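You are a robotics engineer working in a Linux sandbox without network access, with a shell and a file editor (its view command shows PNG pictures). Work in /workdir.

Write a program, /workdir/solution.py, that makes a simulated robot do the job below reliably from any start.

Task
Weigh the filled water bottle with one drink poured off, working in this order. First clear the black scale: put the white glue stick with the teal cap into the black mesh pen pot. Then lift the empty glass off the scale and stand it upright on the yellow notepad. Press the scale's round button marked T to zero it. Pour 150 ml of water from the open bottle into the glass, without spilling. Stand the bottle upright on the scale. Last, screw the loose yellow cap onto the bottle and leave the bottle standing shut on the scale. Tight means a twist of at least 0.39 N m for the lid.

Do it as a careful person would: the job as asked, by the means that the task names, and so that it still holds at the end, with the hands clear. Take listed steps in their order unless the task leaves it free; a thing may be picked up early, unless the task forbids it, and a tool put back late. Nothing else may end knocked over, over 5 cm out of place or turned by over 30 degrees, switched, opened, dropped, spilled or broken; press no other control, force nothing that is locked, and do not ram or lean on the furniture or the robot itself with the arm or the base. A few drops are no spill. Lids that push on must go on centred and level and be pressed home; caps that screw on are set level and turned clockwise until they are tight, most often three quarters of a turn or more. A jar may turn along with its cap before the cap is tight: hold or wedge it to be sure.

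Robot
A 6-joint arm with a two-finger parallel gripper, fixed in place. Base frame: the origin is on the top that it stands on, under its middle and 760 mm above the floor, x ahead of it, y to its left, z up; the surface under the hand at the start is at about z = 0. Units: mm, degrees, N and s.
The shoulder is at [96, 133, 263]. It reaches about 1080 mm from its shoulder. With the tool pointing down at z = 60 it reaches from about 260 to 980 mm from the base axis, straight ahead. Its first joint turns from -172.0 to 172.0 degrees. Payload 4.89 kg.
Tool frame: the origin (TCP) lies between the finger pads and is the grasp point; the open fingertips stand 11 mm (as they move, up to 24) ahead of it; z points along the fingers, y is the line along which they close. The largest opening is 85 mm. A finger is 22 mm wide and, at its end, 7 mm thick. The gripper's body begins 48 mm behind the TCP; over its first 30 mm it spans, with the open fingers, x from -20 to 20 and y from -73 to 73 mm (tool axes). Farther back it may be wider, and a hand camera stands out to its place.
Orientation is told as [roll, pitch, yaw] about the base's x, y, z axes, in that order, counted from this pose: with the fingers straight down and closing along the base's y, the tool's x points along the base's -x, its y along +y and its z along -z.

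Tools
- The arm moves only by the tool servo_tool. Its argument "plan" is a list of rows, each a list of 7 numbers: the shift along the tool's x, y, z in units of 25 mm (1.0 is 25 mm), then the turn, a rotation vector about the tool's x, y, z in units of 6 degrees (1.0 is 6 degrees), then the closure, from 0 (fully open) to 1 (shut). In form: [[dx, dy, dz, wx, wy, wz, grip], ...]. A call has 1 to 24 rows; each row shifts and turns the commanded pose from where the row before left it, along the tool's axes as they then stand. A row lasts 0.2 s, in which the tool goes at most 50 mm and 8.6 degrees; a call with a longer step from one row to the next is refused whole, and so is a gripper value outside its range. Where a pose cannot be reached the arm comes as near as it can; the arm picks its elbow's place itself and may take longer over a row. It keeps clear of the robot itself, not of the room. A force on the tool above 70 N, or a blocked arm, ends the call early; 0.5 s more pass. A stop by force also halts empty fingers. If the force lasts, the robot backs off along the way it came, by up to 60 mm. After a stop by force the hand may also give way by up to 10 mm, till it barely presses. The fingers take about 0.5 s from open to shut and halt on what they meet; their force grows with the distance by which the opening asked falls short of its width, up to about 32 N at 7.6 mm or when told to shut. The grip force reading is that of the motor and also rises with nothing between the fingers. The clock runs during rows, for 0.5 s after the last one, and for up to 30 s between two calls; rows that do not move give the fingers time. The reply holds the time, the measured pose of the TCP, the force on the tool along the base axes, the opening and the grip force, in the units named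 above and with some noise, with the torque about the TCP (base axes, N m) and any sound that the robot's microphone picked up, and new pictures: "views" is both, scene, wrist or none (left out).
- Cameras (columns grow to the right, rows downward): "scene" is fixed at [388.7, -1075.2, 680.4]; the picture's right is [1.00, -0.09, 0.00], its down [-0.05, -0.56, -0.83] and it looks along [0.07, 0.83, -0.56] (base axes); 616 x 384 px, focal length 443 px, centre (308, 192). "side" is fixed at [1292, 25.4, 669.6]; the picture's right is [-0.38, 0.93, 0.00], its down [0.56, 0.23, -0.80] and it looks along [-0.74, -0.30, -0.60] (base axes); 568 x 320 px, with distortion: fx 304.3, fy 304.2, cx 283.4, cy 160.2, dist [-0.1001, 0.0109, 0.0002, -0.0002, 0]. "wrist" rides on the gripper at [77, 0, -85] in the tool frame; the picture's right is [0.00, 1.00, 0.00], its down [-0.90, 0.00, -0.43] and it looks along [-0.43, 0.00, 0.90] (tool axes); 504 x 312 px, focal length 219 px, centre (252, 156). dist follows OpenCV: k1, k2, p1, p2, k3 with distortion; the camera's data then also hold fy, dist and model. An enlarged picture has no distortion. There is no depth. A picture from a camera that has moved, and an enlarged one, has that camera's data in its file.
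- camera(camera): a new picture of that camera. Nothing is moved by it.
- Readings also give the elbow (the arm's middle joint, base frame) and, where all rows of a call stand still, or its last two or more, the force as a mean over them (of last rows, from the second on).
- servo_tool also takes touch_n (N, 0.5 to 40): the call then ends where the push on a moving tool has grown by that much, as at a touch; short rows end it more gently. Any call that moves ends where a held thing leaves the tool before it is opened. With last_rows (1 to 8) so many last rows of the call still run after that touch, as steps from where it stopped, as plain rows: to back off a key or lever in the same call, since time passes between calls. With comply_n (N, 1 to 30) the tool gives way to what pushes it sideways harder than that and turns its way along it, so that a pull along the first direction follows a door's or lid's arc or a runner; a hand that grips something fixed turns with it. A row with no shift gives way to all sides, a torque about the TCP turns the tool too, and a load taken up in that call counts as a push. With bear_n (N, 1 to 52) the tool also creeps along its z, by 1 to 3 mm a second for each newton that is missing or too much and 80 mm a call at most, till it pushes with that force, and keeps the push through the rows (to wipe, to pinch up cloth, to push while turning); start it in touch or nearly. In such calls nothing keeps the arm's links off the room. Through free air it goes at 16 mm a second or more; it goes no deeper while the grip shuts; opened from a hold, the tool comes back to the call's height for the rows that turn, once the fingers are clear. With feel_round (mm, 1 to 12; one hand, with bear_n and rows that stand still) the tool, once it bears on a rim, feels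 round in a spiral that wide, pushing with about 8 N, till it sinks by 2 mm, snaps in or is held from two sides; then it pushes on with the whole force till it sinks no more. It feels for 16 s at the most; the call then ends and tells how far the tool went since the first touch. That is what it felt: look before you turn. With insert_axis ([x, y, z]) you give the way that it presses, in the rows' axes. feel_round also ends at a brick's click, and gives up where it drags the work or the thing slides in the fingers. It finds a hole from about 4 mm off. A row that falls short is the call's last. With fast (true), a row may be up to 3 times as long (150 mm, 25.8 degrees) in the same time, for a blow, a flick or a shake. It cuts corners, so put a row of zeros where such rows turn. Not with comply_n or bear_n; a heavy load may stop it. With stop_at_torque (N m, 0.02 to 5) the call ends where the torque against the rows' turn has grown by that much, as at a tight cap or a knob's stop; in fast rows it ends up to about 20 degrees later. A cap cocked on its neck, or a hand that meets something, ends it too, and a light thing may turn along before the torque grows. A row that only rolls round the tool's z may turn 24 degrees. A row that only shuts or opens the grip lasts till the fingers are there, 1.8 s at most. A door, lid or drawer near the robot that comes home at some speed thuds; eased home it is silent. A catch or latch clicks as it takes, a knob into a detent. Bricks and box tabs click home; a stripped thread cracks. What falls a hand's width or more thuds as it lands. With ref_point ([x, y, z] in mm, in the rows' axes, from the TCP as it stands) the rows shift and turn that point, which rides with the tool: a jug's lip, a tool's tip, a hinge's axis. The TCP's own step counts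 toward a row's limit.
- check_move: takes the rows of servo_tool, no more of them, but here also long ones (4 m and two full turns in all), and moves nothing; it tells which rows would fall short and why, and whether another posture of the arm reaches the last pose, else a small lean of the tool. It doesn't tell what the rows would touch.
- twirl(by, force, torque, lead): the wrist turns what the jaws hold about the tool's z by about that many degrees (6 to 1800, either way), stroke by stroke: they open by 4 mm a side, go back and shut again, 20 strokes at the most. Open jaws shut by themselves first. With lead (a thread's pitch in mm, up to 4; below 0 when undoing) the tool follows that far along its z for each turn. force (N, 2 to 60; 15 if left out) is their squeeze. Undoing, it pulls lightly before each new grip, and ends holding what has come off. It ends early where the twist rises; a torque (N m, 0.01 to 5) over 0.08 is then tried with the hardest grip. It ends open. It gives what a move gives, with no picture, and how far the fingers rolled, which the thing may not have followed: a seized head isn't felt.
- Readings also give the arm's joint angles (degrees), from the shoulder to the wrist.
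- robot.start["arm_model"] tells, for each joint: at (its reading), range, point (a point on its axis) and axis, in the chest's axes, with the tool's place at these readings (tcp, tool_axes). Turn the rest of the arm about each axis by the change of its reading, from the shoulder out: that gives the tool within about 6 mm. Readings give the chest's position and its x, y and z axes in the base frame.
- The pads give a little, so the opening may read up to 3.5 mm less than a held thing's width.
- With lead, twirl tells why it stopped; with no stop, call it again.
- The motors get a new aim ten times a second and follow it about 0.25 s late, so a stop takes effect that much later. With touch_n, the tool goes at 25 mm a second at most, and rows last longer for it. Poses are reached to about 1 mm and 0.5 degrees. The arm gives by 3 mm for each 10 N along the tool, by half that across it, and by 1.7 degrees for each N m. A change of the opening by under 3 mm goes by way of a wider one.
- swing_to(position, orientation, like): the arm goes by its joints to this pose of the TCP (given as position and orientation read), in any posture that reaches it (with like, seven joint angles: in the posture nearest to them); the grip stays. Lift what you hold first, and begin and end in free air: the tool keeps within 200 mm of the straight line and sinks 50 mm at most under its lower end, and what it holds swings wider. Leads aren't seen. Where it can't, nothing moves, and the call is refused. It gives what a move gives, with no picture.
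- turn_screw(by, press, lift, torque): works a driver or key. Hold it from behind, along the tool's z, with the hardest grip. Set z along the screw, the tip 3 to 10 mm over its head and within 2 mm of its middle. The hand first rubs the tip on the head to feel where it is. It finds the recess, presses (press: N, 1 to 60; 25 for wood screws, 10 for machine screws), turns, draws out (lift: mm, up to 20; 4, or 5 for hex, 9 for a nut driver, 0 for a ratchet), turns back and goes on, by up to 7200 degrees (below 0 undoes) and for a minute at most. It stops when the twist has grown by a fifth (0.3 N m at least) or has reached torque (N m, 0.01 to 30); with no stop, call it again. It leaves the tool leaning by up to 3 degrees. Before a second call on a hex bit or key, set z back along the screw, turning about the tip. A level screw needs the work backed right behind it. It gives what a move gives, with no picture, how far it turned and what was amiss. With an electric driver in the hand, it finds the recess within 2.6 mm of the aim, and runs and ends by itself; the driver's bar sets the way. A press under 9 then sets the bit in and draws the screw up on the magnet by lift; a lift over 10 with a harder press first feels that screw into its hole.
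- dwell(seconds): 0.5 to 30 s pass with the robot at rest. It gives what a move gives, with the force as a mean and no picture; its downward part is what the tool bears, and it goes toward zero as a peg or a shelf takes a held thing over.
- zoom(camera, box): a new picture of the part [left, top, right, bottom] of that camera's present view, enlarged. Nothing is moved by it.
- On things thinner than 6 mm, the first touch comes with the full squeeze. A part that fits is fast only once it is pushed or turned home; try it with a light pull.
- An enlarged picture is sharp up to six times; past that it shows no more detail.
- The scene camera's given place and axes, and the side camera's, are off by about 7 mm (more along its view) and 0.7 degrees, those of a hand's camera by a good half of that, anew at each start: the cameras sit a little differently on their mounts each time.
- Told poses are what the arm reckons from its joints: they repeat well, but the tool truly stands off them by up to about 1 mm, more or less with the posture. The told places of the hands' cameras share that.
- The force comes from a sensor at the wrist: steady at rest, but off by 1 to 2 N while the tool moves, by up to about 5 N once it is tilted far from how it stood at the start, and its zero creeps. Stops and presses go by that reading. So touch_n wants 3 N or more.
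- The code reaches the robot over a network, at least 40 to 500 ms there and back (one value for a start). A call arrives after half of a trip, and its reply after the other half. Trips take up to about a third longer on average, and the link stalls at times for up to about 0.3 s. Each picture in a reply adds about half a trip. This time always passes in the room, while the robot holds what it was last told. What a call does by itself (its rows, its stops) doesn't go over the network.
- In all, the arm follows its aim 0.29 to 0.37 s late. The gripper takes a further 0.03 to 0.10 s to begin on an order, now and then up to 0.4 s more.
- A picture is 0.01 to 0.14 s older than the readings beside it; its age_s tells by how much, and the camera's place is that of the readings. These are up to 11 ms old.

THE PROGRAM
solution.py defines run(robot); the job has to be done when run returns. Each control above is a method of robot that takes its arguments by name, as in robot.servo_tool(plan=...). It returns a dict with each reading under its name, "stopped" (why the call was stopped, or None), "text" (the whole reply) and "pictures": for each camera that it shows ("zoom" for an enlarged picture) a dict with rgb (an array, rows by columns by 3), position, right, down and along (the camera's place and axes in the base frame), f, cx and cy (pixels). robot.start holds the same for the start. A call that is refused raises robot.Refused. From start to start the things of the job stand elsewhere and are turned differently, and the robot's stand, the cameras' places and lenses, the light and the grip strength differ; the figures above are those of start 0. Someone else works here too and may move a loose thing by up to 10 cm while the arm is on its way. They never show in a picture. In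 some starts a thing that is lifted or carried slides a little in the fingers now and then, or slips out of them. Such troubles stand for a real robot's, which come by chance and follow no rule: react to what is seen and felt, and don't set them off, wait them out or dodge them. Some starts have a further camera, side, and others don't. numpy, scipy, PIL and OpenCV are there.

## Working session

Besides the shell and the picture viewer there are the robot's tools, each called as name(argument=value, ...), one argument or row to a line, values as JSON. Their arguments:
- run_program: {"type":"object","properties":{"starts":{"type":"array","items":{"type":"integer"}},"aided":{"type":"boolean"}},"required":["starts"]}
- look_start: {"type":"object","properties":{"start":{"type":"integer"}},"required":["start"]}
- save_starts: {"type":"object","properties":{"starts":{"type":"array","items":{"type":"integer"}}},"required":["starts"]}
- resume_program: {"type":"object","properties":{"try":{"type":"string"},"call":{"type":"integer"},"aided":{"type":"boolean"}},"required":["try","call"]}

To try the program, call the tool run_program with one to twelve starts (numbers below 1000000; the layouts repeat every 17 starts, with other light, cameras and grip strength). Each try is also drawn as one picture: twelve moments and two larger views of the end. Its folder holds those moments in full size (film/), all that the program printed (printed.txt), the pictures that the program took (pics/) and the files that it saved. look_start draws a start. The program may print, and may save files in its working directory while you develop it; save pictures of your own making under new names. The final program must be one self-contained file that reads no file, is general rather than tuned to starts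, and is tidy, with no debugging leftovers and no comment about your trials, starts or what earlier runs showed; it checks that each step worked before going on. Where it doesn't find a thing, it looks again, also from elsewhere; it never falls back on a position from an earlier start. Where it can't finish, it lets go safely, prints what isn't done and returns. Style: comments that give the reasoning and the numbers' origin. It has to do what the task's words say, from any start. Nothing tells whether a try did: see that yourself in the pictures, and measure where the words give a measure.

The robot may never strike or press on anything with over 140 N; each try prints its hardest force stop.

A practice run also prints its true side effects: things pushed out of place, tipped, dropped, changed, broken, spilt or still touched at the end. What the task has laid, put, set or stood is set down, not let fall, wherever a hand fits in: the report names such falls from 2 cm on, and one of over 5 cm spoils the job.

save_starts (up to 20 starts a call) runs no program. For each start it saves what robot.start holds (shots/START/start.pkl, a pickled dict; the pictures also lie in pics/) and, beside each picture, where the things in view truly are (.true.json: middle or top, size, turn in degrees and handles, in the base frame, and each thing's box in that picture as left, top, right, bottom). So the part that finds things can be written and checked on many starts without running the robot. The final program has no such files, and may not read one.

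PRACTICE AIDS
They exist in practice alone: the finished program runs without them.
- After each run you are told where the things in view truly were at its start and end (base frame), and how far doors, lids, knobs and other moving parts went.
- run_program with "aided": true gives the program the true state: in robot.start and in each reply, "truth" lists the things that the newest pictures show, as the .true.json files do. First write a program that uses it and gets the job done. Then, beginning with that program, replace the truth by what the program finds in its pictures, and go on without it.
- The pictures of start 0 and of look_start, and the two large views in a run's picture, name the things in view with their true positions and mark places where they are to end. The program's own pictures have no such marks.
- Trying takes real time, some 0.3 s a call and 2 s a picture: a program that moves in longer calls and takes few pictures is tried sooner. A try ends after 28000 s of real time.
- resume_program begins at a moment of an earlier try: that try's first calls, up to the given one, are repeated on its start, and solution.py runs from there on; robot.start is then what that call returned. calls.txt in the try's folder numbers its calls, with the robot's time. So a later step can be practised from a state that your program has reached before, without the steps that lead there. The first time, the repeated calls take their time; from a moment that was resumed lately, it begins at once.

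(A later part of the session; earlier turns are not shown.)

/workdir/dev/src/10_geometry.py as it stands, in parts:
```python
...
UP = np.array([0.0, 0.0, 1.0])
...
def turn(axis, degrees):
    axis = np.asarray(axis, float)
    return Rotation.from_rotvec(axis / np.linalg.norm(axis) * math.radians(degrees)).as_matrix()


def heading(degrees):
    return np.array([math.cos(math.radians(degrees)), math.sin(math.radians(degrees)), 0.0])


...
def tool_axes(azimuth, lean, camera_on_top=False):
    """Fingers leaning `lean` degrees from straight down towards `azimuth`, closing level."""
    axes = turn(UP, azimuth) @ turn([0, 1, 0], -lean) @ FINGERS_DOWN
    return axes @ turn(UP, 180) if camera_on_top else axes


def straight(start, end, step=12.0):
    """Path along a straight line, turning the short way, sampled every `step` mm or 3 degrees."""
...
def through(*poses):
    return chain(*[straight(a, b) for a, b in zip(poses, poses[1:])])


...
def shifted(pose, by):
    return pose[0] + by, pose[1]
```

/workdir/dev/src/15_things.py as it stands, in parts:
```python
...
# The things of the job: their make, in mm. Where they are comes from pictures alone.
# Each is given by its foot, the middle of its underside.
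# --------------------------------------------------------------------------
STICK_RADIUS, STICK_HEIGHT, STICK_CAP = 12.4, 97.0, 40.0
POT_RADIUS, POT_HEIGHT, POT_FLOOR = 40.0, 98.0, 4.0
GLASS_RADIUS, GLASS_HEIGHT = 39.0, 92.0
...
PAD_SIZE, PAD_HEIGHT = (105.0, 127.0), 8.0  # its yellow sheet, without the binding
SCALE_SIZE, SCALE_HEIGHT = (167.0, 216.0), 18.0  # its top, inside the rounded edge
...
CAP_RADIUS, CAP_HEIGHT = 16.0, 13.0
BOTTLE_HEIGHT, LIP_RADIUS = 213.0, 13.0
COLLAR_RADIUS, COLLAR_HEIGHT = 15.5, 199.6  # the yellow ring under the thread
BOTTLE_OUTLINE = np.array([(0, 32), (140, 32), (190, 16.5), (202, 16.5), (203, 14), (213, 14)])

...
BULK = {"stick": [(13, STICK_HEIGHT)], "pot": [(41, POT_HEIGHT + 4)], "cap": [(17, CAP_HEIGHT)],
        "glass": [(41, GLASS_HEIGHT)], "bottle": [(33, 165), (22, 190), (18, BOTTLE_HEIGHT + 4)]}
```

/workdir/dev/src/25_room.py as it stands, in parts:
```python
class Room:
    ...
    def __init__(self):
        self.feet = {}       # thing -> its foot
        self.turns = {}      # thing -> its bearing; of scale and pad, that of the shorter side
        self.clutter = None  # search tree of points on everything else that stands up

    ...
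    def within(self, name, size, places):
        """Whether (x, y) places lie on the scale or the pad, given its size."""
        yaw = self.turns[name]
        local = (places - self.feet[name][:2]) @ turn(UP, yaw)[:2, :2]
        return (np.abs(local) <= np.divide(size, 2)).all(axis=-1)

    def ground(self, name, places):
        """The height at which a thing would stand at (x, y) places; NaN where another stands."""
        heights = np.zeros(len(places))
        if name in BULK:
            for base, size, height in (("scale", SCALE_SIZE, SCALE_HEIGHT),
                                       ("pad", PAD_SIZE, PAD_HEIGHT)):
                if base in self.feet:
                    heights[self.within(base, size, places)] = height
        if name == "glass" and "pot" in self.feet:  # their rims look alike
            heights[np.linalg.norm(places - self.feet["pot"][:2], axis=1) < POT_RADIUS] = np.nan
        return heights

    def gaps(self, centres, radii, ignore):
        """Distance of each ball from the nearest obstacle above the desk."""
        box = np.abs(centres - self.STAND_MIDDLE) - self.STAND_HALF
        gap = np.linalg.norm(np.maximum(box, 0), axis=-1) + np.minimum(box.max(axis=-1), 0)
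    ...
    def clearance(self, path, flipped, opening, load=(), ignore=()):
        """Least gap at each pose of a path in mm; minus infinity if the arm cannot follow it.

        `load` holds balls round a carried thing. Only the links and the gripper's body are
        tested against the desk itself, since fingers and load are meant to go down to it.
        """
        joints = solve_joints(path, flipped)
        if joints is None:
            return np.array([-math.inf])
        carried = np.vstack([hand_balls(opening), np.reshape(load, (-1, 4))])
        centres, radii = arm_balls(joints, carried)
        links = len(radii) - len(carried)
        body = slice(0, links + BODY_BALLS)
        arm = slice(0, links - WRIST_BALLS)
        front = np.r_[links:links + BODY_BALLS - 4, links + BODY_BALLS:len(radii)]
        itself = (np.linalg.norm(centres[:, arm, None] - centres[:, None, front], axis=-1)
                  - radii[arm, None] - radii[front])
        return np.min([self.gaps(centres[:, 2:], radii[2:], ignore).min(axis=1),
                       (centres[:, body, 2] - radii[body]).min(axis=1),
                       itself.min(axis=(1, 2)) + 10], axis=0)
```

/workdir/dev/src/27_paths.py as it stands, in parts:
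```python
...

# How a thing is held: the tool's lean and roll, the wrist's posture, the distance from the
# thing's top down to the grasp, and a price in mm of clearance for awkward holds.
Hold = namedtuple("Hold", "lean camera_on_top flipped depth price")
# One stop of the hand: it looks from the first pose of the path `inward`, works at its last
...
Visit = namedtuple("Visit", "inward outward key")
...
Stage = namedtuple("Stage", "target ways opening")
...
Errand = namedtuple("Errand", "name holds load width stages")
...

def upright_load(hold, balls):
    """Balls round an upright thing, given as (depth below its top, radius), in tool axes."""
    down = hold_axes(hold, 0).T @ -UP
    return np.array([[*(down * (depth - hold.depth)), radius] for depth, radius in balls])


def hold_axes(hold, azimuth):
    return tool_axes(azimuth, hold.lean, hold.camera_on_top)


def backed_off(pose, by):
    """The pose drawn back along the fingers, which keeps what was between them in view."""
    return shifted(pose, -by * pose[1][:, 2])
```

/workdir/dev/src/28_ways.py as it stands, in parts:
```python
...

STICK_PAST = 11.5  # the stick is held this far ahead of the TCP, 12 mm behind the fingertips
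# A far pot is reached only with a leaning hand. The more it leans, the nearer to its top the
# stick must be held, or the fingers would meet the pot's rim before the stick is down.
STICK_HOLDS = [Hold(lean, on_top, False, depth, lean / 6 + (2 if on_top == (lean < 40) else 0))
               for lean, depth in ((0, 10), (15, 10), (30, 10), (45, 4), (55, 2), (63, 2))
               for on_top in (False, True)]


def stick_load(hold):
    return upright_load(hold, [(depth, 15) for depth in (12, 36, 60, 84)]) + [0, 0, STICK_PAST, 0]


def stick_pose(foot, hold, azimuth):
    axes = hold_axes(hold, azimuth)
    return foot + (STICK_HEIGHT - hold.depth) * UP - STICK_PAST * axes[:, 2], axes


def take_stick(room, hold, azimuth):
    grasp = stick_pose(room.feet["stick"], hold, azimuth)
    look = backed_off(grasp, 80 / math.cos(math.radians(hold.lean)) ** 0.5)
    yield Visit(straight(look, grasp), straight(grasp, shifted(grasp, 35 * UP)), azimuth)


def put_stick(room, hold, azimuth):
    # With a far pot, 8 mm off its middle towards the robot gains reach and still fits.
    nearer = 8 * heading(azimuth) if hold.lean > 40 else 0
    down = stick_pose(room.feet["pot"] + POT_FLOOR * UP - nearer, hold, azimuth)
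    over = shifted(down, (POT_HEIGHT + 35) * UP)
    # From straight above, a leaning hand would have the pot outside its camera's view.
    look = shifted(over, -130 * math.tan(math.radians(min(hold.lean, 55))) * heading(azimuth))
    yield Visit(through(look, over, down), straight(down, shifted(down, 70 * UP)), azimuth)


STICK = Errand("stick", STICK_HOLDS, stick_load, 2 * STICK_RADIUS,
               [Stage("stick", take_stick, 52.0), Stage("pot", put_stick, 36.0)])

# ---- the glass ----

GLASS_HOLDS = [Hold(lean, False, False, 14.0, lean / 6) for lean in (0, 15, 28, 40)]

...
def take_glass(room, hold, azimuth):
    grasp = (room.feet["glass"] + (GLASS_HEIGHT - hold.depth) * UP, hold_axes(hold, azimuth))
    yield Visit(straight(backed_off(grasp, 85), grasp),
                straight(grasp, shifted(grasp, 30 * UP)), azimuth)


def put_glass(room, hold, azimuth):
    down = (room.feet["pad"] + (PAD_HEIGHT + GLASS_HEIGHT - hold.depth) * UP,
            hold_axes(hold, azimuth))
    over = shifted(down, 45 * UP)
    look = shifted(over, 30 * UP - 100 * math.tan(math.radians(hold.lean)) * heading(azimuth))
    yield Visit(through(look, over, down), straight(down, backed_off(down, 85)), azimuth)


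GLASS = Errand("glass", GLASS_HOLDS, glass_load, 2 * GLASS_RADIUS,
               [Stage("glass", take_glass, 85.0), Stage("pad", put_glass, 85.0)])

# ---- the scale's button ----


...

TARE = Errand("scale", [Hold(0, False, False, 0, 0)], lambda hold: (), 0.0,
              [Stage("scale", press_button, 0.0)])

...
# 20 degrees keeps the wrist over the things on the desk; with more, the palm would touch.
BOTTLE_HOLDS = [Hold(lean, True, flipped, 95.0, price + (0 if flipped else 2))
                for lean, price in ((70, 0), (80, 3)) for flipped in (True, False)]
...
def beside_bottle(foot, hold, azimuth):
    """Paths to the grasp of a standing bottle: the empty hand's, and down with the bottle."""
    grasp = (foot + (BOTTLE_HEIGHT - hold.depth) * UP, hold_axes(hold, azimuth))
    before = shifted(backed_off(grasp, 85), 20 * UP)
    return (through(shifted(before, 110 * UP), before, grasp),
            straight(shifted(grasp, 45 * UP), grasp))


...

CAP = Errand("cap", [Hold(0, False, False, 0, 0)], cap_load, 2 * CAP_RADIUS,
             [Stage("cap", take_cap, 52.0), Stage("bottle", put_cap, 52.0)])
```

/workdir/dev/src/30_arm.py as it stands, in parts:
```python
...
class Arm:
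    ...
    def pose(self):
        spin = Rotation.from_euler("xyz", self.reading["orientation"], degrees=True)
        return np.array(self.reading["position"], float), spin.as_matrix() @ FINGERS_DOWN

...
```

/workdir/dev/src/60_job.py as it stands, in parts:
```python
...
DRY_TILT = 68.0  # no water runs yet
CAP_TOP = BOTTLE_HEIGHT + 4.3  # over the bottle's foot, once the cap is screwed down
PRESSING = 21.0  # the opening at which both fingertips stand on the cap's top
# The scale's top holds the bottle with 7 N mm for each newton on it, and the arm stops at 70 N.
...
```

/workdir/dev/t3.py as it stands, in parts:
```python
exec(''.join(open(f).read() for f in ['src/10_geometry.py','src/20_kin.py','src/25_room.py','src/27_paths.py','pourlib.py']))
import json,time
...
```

View /workdir/v/m.png

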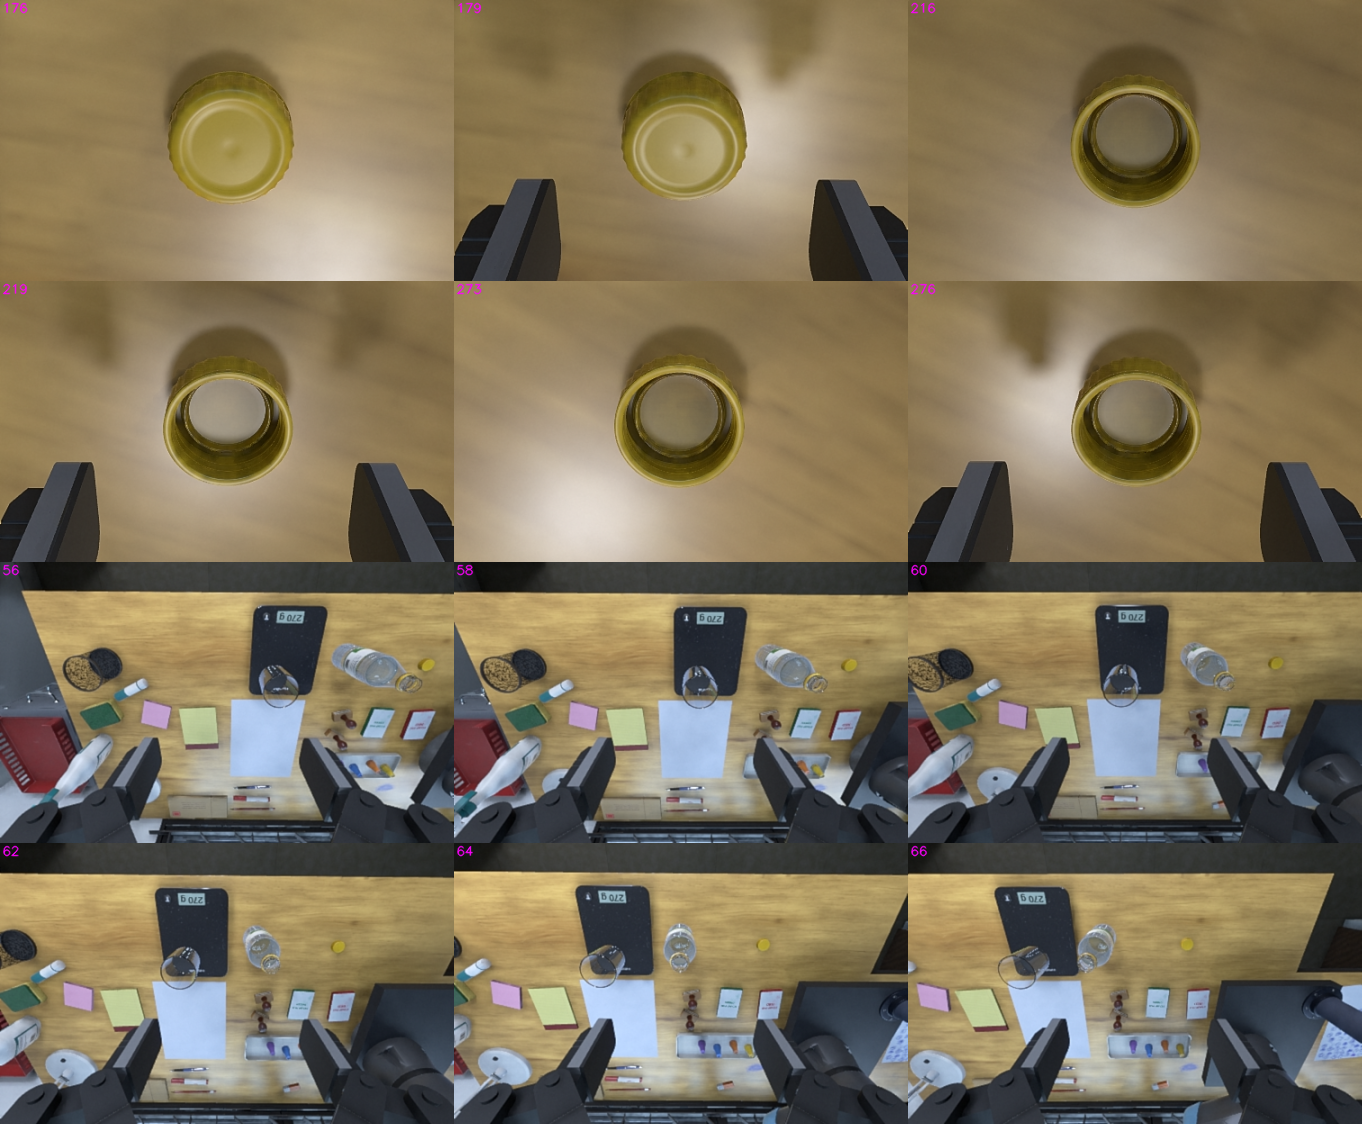

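```bash
cd /workdir/dev; rm -rf src_old1 src_old2; cp -r src src_old4; cat > ed.py <<'E'
def sub(f,a,b,n=1):
    f='/workdir/dev/'+f; s=open(f).read(); assert s.count(a)>=1,(f,a); assert n==0 or s.count(a)==n,(f,a,s.count(a)); open(f,'w').write(s.replace(a,b))
def between(f,a,b,new):
    f='/workdir/dev/'+f; s=open(f).read(); i=s.index(a); j=s.index(b,i) if b else len(s); open(f,'w').write(s[:i]+new+s[j:])
E
python3 - <<'E'
from ed import *
# ---- things
sub('src/15_things.py','''# Each is given by its foot, the middle of its underside.''','''# Each is given by its foot: the point under its middle, on whatever it rests on.''')
sub('src/15_things.py','''BOTTLE_OUTLINE =''','''CAP_TOP = BOTTLE_HEIGHT + 4.3  # over the bottle's foot, once the cap is screwed down
BOTTLE_OUTLINE =''')
sub('src/60_job.py','''CAP_TOP = BOTTLE_HEIGHT + 4.3  # over the bottle's foot, once the cap is screwed down
''','')
sub('src/15_things.py','''(18, BOTTLE_HEIGHT + 4)]}
''','''(18, BOTTLE_HEIGHT + 4)]}
# Mean radius and length of the things that may be taken up again after a fall.
SIZES = {"stick": (STICK_RADIUS, STICK_HEIGHT), "glass": (37.5, GLASS_HEIGHT),
         "cap": (CAP_RADIUS, CAP_HEIGHT)}


def middle_height(name, tilt):
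    """A thing's tilt is 0 when it stands, 90 when it lies and 180 when it is upside down."""
    radius, length = SIZES[name]
    return radius if tilt == 90 else length / 2
''')
# ---- room
sub('src/25_room.py','''        self.turns = {}      # thing -> its bearing; of scale and pad, that of the shorter side
''','''        self.turns = {}      # thing -> bearing of its shorter side, or of its top if it lies
        self.tilts = {}      # thing -> its tilt
        self.spare = None    # a free place on the desk: the one where the cap lay at first
''')
sub('src/25_room.py','''        if name == "glass" and "pot" in self.feet:  # their rims look alike
            heights[np.linalg.norm(places - self.feet["pot"][:2], axis=1) < POT_RADIUS] = np.nan
''','''        if name == "glass" and "pot" in self.feet:  # their rims look alike
            heights[np.linalg.norm(places - self.feet["pot"][:2], axis=1) < POT_RADIUS] = np.nan
        if name == "cap" and "bottle" in self.feet:
            bottle = self.feet["bottle"]
            heights[np.linalg.norm(places - bottle[:2], axis=1) < 25] = (
                bottle[2] + CAP_TOP - CAP_HEIGHT)
''')
sub('src/25_room.py','''        return np.min([self.gaps(centres[:, 2:], radii[2:], ignore).min(axis=1),
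                       (centres[:, body, 2] - radii[body]).min(axis=1),
                       itself.min(axis=(1, 2)) + 10], axis=0)
''','''        gaps = np.min([self.gaps(centres[:, 2:], radii[2:], ignore).min(axis=1),
                       (centres[:, body, 2] - radii[body]).min(axis=1),
                       itself.min(axis=(1, 2)) + 10], axis=0)
        if "scale" in self.feet:  # beside it, the fingertips would catch on its edge
            caught = self.within("scale", np.add(SCALE_SIZE, 18), centres[..., :2])
            gaps[(caught & (centres[..., 2] < SCALE_HEIGHT)).any(axis=1)] = -1
        return gaps
''')
# ---- paths
sub('src/27_paths.py','''# How a thing is held: the tool's lean and roll, the wrist's posture, the distance from the
# thing's top down to the grasp, and a price in mm of clearance for awkward holds.
Hold = namedtuple("Hold", "lean camera_on_top flipped depth price")''','''# How an upright thing is held: the tool's lean, the distance from the thing's top down to the
# grasp, how far that lies ahead of the TCP, a price in mm of clearance for awkward holds, the
# tool's roll and the wrist's posture.
Hold = namedtuple("Hold", "lean depth ahead price camera_on_top flipped",
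                  defaults=(0, 0, 0, 0, False, False))''')
between('src/27_paths.py','def upright_load',None,'''def hold_axes(hold, azimuth):
    return tool_axes(azimuth, hold.lean, hold.camera_on_top)


def grasp_at(top, hold, azimuth):
    """The tool's pose on an upright thing whose top is at `top`."""
    axes = hold_axes(hold, azimuth)
    return top - hold.depth * UP - hold.ahead * axes[:, 2], axes


def upright_load(hold, balls):
    """Balls round an upright thing, given as (depth below its top, radius), in tool axes."""
    position, axes = grasp_at(0, hold, 0)
    return np.array([[*(axes.T @ (-depth * UP - position)), radius] for depth, radius in balls])


def backed_off(pose, by):
    """The pose drawn back along the fingers, which keeps what was between them in view."""
    return shifted(pose, -by * pose[1][:, 2])


def tumbled(pose, about, azimuth):
    """The pose turned about a point by the quarter turn that lays an upright thing to `azimuth`."""
    quarter = turn(heading(azimuth + 90), 90)
    return about + quarter @ (pose[0] - about), quarter @ pose[1]


def take_lying(name, ends):
    """Ways to take up a lying thing by one of its `ends` (0 for its top) and turn it upright."""
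    def ways(room, hold, end):
        if end in ends:
            radius, length = SIZES[name]
            middle, azimuth = room.feet[name] + radius * UP, room.turns[name] + end
            upright = grasp_at(middle + length / 2 * UP, hold, azimuth)
            grasp = tumbled(upright, middle, azimuth)
            lifted = shifted(grasp, (length + 30) * UP)
            yield Visit(straight(backed_off(grasp, 85), grasp),
                        through(grasp, lifted, (lifted[0], upright[1])), end)
    return ways


''')
# ---- ways
between('src/28_ways.py','STICK_PAST = 11.5','def take_stick','''# A far pot is reached only with a leaning hand. The more it leans, the nearer to its top the
# stick must be held, or the fingers would meet the pot's rim before the stick is down.
STICK_GRASPS = ((0, 10), (15, 10), (30, 10), (45, 4), (55, 2), (63, 2))
# The fingertips stand 23 mm ahead of the TCP here. They pass a standing stick's axis by 12 mm,
# a lying one's by 3 mm, which keeps their corners off the desk.
STICK_HOLDS = [Hold(lean, depth, 11.5, lean / 6 + (2 if on_top == (lean < 40) else 0), on_top)
               for lean, depth in STICK_GRASPS for on_top in (False, True)]
LYING_STICK_HOLDS = [Hold(lean, depth, 20.0, abs(lean - 45) / 6 + 4 * on_top, on_top)
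                     for lean, depth in STICK_GRASPS[2:] for on_top in (False, True)]


def stick_load(hold):
    return upright_load(hold, [(depth, 15) for depth in (12, 36, 60, 84)])


''')
sub('src/28_ways.py','stick_pose(room.feet["stick"], hold, azimuth)','grasp_at(room.feet["stick"] + STICK_HEIGHT * UP, hold, azimuth)')
sub('src/28_ways.py','stick_pose(room.feet["pot"] + POT_FLOOR * UP - nearer, hold, azimuth)','grasp_at(room.feet["pot"] + (POT_FLOOR + STICK_HEIGHT) * UP - nearer, hold, azimuth)')
sub('src/28_ways.py','''Stage("pot", put_stick, 36.0)])
''','''Stage("pot", put_stick, 36.0)])
LYING_STICK = STICK._replace(holds=LYING_STICK_HOLDS, stages=[  # it may go in either way up
    Stage("stick", take_lying("stick", (0, -180)), 40.0), STICK.stages[1]])
''')
sub('src/28_ways.py','[Hold(lean, False, False, 14.0, lean / 6) for lean in (0, 15, 28, 40)]','''[Hold(lean, 14.0, price=lean / 6) for lean in (0, 15, 28, 40)]
LYING_GLASS_HOLDS = [Hold(lean, 14.0, price=4 * on_top, camera_on_top=on_top)
                     for lean in (40, 52) for on_top in (False, True)]''')
sub('src/28_ways.py','(room.feet["glass"] + (GLASS_HEIGHT - hold.depth) * UP, hold_axes(hold, azimuth))','grasp_at(room.feet["glass"] + GLASS_HEIGHT * UP, hold, azimuth)')
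sub('src/28_ways.py','''(room.feet["pad"] + (PAD_HEIGHT + GLASS_HEIGHT - hold.depth) * UP,
            hold_axes(hold, azimuth))''','grasp_at(room.feet["pad"] + (PAD_HEIGHT + GLASS_HEIGHT) * UP, hold, azimuth)')
sub('src/28_ways.py','''Stage("pad", put_glass, 85.0)])
''','''Stage("pad", put_glass, 85.0)])
LYING_GLASS = GLASS._replace(holds=LYING_GLASS_HOLDS, stages=[
    Stage("glass", take_lying("glass", (0,)), 85.0), GLASS.stages[1]])
''')
sub('src/28_ways.py','''TARE = Errand("scale", [Hold(0, False, False, 0, 0)], lambda hold: (), 0.0,
              [Stage("scale", press_button, 0.0)])''','''TARE = Errand("scale", [Hold()], lambda hold: (), 0.0, [Stage("scale", press_button, 0.0)])''')
sub('src/28_ways.py','Hold(lean, True, flipped, 95.0, price + (0 if flipped else 2))','Hold(lean, 95.0, 0, price + (0 if flipped else 2), True, flipped)')
sub('src/28_ways.py','(foot + (BOTTLE_HEIGHT - hold.depth) * UP, hold_axes(hold, azimuth))','grasp_at(foot + BOTTLE_HEIGHT * UP, hold, azimuth)')
sub('src/28_ways.py','''CAP = Errand("cap", [Hold(0, False, False, 0, 0)], cap_load, 2 * CAP_RADIUS,
             [Stage("cap", take_cap, 52.0), Stage("bottle", put_cap, 52.0)])
''','''def slanted_grasp(foot, tilt, hold, azimuth):
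    """A grasp of the cap that leaves it a quarter turn's room: (the cap's middle, the pose).

    The cap sits near a corner of the pads, the one that is lowest while the cap lies flat. The
    fingertips then stay 2 mm off the desk both before and after the turn.
    """
    middle, axes = foot + middle_height("cap", tilt) * UP, hold_axes(hold, azimuth)
    return middle, (middle + axes @ [-6.4 if tilt == 90 else 6.4, 0, -hold.ahead], axes)


def take_fallen_cap(room, hold, azimuth):
    tilt = room.tilts["cap"]
    if tilt != 90 or azimuth == 0:  # on its edge it is taken from its closed side
        _, grasp = slanted_grasp(room.feet["cap"], tilt, hold,
                                 room.turns["cap"] + 180 if tilt == 90 else azimuth)
        yield Visit(straight(backed_off(grasp, 100), grasp),
                    straight(grasp, shifted(grasp, 40 * UP)), azimuth)


def put_fallen_cap(room, hold, azimuth):
    """Down on the spare place, after a quarter turn towards upright if it needs one."""
    tilt = room.tilts["cap"]
    middle, down = slanted_grasp(room.spare, tilt, hold, azimuth)
    before = shifted(down, 40 * UP)
    if tilt:
        rise = middle_height("cap", tilt - 90) - middle_height("cap", tilt)
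        down = shifted(tumbled(down, middle, azimuth), rise * UP)
    yield Visit(through(before, shifted(down, 40 * UP), down),
                straight(down, backed_off(down, 70)), azimuth)


CAP = Errand("cap", [Hold()], cap_load, 2 * CAP_RADIUS,
             [Stage("cap", take_cap, 52.0), Stage("bottle", put_cap, 52.0)])
FALLEN_CAP = CAP._replace(holds=[Hold(45, ahead=20.4, camera_on_top=True)], stages=[
    Stage("cap", take_fallen_cap, 46.0), Stage("spare place", put_fallen_cap, 42.0)])
''')
E
grep -n 'self.room.feet\|turns' src/46_eye.py | head -30
```

```text
93:            pairs = [[self.find(name, views, self.room.feet[name], 9)
95:                     for name in LANDMARKS if name in self.room.feet]
117:        if shape.turns is None:
120:        known = self.room.turns.get(name)
121:        bearings = (0, shape.turns) if known is None else (known - 70, known + 70)
125:        self.room.feet[name] = seen.foot
126:        self.room.turns[name] = bearing(seen.axes[:, 0])
129:        """Look for each thing where it is expected, then everywhere; returns those not found."""
132:            expected = self.room.feet.get(name)
134:                expected = self.room.feet.get("scale")
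145:        """Look closely at one thing from where the hand is, and note it; returns the views."""
146:        wide, before = self.prepared(self.shoot(), load), self.room.feet[name]
163:        found = sample(view.likeness("teal"), view.project(self.room.feet["pot"] + [inside]))
168:        views, foot = self.check("glass", load), self.room.feet["glass"]
```

```bash
cd /workdir/dev; ls -la . src src_old4; wc -l src/*; cat build.sh
```

```text
.:
total 6396
drwxr-xr-x 5 agent agent    4096 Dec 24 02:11 .
drwxr-xr-x 8 agent agent    4096 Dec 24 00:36 ..
-rw-r--r-- 1 agent agent    2464 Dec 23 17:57 base0.py
-rwxr-xr-x 1 agent agent     275 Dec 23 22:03 build.sh
-rw-r--r-- 1 agent agent    2196 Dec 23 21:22 data.py
-rw-r--r-- 1 agent agent    2508 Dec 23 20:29 devlog.py
-rw-r--r-- 1 agent agent     308 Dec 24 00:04 disp.py
-rw-r--r-- 1 agent agent    1572 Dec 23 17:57 e1.py
-rw-r--r-- 1 agent agent    1244 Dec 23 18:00 e2.py
-rw-r--r-- 1 agent agent    2933 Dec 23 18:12 e3.py
-rw-r--r-- 1 agent agent    2992 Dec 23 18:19 e4.py
-rw-r--r-- 1 agent agent    1801 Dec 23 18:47 e5.py
-rw-r--r-- 1 agent agent    1327 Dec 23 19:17 e6.py
-rw-r--r-- 1 agent agent    1509 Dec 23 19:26 e7.py
-rw-r--r-- 1 agent agent    1544 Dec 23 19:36 e8.py
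-rw-r--r-- 1 agent agent     321 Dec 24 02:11 ed.py
-rw-r--r-- 1 agent agent     794 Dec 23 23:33 exp_head.py
-rw-r--r-- 1 agent agent    4078 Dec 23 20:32 eye_truth.py
-rw-r--r-- 1 agent agent 6290632 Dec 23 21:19 favg.pkl
-rw-r--r-- 1 agent agent    6515 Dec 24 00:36 hooks.py
-rw-r--r-- 1 agent agent    1244 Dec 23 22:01 offl.py
-rw-r--r-- 1 agent agent    2611 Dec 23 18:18 pourlib.py
-rw-r--r-- 1 agent agent    1112 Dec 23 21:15 refcal.pkl
-rw-r--r-- 1 agent agent    2986 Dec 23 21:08 refcal.py
-rw-r--r-- 1 agent agent     171 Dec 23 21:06 s1.py
-rw-r--r-- 1 agent agent     565 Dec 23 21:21 s10.py
-rw-r--r-- 1 agent agent    1104 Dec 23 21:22 s11.py
-rw-r--r-- 1 agent agent     687 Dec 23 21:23 s12.py
-rw-r--r-- 1 agent agent    1803 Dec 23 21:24 s13.py
-rw-r--r-- 1 agent agent     895 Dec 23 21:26 s14.py
-rw-r--r-- 1 agent agent     643 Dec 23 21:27 s15.py
-rw-r--r-- 1 agent agent     770 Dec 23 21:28 s16.py
-rw-r--r-- 1 agent agent    1388 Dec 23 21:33 s17.py
-rw-r--r-- 1 agent agent     734 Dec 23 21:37 s18.py
-rw-r--r-- 1 agent agent    1370 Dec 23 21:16 s2.py
-rw-r--r-- 1 agent agent     866 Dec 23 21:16 s3.py
-rw-r--r-- 1 agent agent     440 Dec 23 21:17 s4.py
-rw-r--r-- 1 agent agent    2200 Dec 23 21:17 s5.py
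-rw-r--r-- 1 agent agent     786 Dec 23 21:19 s6.py
-rw-r--r-- 1 agent agent    1800 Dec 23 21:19 s7.py
-rw-r--r-- 1 agent agent    2384 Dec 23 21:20 s8.py
-rw-r--r-- 1 agent agent    1606 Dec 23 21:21 s9.py
-rw-r--r-- 1 agent agent     662 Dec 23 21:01 slides.py
drwxr-xr-x 2 agent agent    4096 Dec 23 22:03 src
drwxr-xr-x 2 agent agent    4096 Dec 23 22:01 src_old3
drwxr-xr-x 2 agent agent    4096 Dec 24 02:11 src_old4
-rw-r--r-- 1 agent agent    1595 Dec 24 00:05 summ.py
-rw-r--r-- 1 agent agent    1179 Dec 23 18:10 t1.py
-rw-r--r-- 1 agent agent     515 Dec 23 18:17 t2.py
-rw-r--r-- 1 agent agent    1226 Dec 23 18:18 t3.py
-rw-r--r-- 1 agent agent    1026 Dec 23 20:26 t4.py
-rw-r--r-- 1 agent agent     557 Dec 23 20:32 t5.py
-rw-r--r-- 1 agent agent     660 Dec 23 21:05 t6.py
-rw-r--r-- 1 agent agent     517 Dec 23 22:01 t7.py
-rw-r--r-- 1 agent agent    1492 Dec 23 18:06 tri.py
-rw-r--r-- 1 agent agent     887 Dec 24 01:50 tw.py
-rw-r--r-- 1 agent agent     612 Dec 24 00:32 v1.py
-rw-r--r-- 1 agent agent     689 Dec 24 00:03 v2.py
-rw-r--r-- 1 agent agent     695 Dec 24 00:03 v3.py
-rw-r--r-- 1 agent agent     970 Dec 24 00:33 v4.py
-rw-r--r-- 1 agent agent     490 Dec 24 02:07 v5.py
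-rw-r--r-- 1 agent agent    1865 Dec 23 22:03 vz.py
-rw-r--r-- 1 agent agent    1848 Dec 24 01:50 x1.py

src:
total 124
drwxr-xr-x 2 agent agent  4096 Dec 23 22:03 .
drwxr-xr-x 5 agent agent  4096 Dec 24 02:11 ..
-rw-r--r-- 1 agent agent  2451 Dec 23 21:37 10_geometry.py
-rw-r--r-- 1 agent agent  1950 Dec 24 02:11 15_things.py
-rw-r--r-- 1 agent agent  5295 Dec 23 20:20 20_kin.py
-rw-r--r-- 1 agent agent  4664 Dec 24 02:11 25_room.py
-rw-r--r-- 1 agent agent  8473 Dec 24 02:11 27_paths.py
-rw-r--r-- 1 agent agent  9776 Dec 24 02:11 28_ways.py
-rw-r--r-- 1 agent agent  4490 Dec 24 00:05 30_arm.py
-rw-r--r-- 1 agent agent  4729 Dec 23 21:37 40_views.py
-rw-r--r-- 1 agent agent 11128 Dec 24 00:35 42_shapes.py
-rw-r--r-- 1 agent agent  3700 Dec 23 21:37 44_stereo.py
-rw-r--r-- 1 agent agent 10357 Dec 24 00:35 46_eye.py
-rw-r--r-- 1 agent agent  8556 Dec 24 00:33 50_porter.py
-rw-r--r-- 1 agent agent  8843 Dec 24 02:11 60_job.py

src_old4:
total 112
drwxr-xr-x 2 agent agent  4096 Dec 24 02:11 .
drwxr-xr-x 5 agent agent  4096 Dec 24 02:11 ..
-rw-r--r-- 1 agent agent  2451 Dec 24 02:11 10_geometry.py
-rw-r--r-- 1 agent agent  1431 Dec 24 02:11 15_things.py
-rw-r--r-- 1 agent agent  5295 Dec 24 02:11 20_kin.py
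-rw-r--r-- 1 agent agent  4039 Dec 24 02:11 25_room.py
-rw-r--r-- 1 agent agent  7242 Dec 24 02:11 27_paths.py
-rw-r--r-- 1 agent agent  7701 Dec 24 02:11 28_ways.py
-rw-r--r-- 1 agent agent  4490 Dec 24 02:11 30_arm.py
-rw-r--r-- 1 agent agent  4729 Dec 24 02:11 40_views.py
-rw-r--r-- 1 agent agent 11128 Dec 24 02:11 42_shapes.py
-rw-r--r-- 1 agent agent  3700 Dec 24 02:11 44_stereo.py
-rw-r--r-- 1 agent agent 10357 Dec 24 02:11 46_eye.py
-rw-r--r-- 1 agent agent  8556 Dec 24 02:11 50_porter.py
-rw-r--r-- 1 agent agent  8929 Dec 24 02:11 60_job.py
   84 src/10_geometry.py
   34 src/15_things.py
   99 src/20_kin.py
   85 src/25_room.py
  168 src/27_paths.py
  210 src/28_ways.py
  103 src/30_arm.py
   95 src/40_views.py
  211 src/42_shapes.py
   64 src/44_stereo.py
  200 src/46_eye.py
  181 src/50_porter.py
  210 src/60_job.py
 1744 total
#!/bin/bash
# usage: build.sh dev|final [extra hook files]
cd /workdir/dev
if [ "$1" = final ]; then cat src/*.py > ../solution.py
else shift; cat src/*.py hooks.py "$@" > ../solution.py; fi
python3 -m py_compile ../solution.py && wc -l ../solution.py; rm -rf ../__pycache__
```

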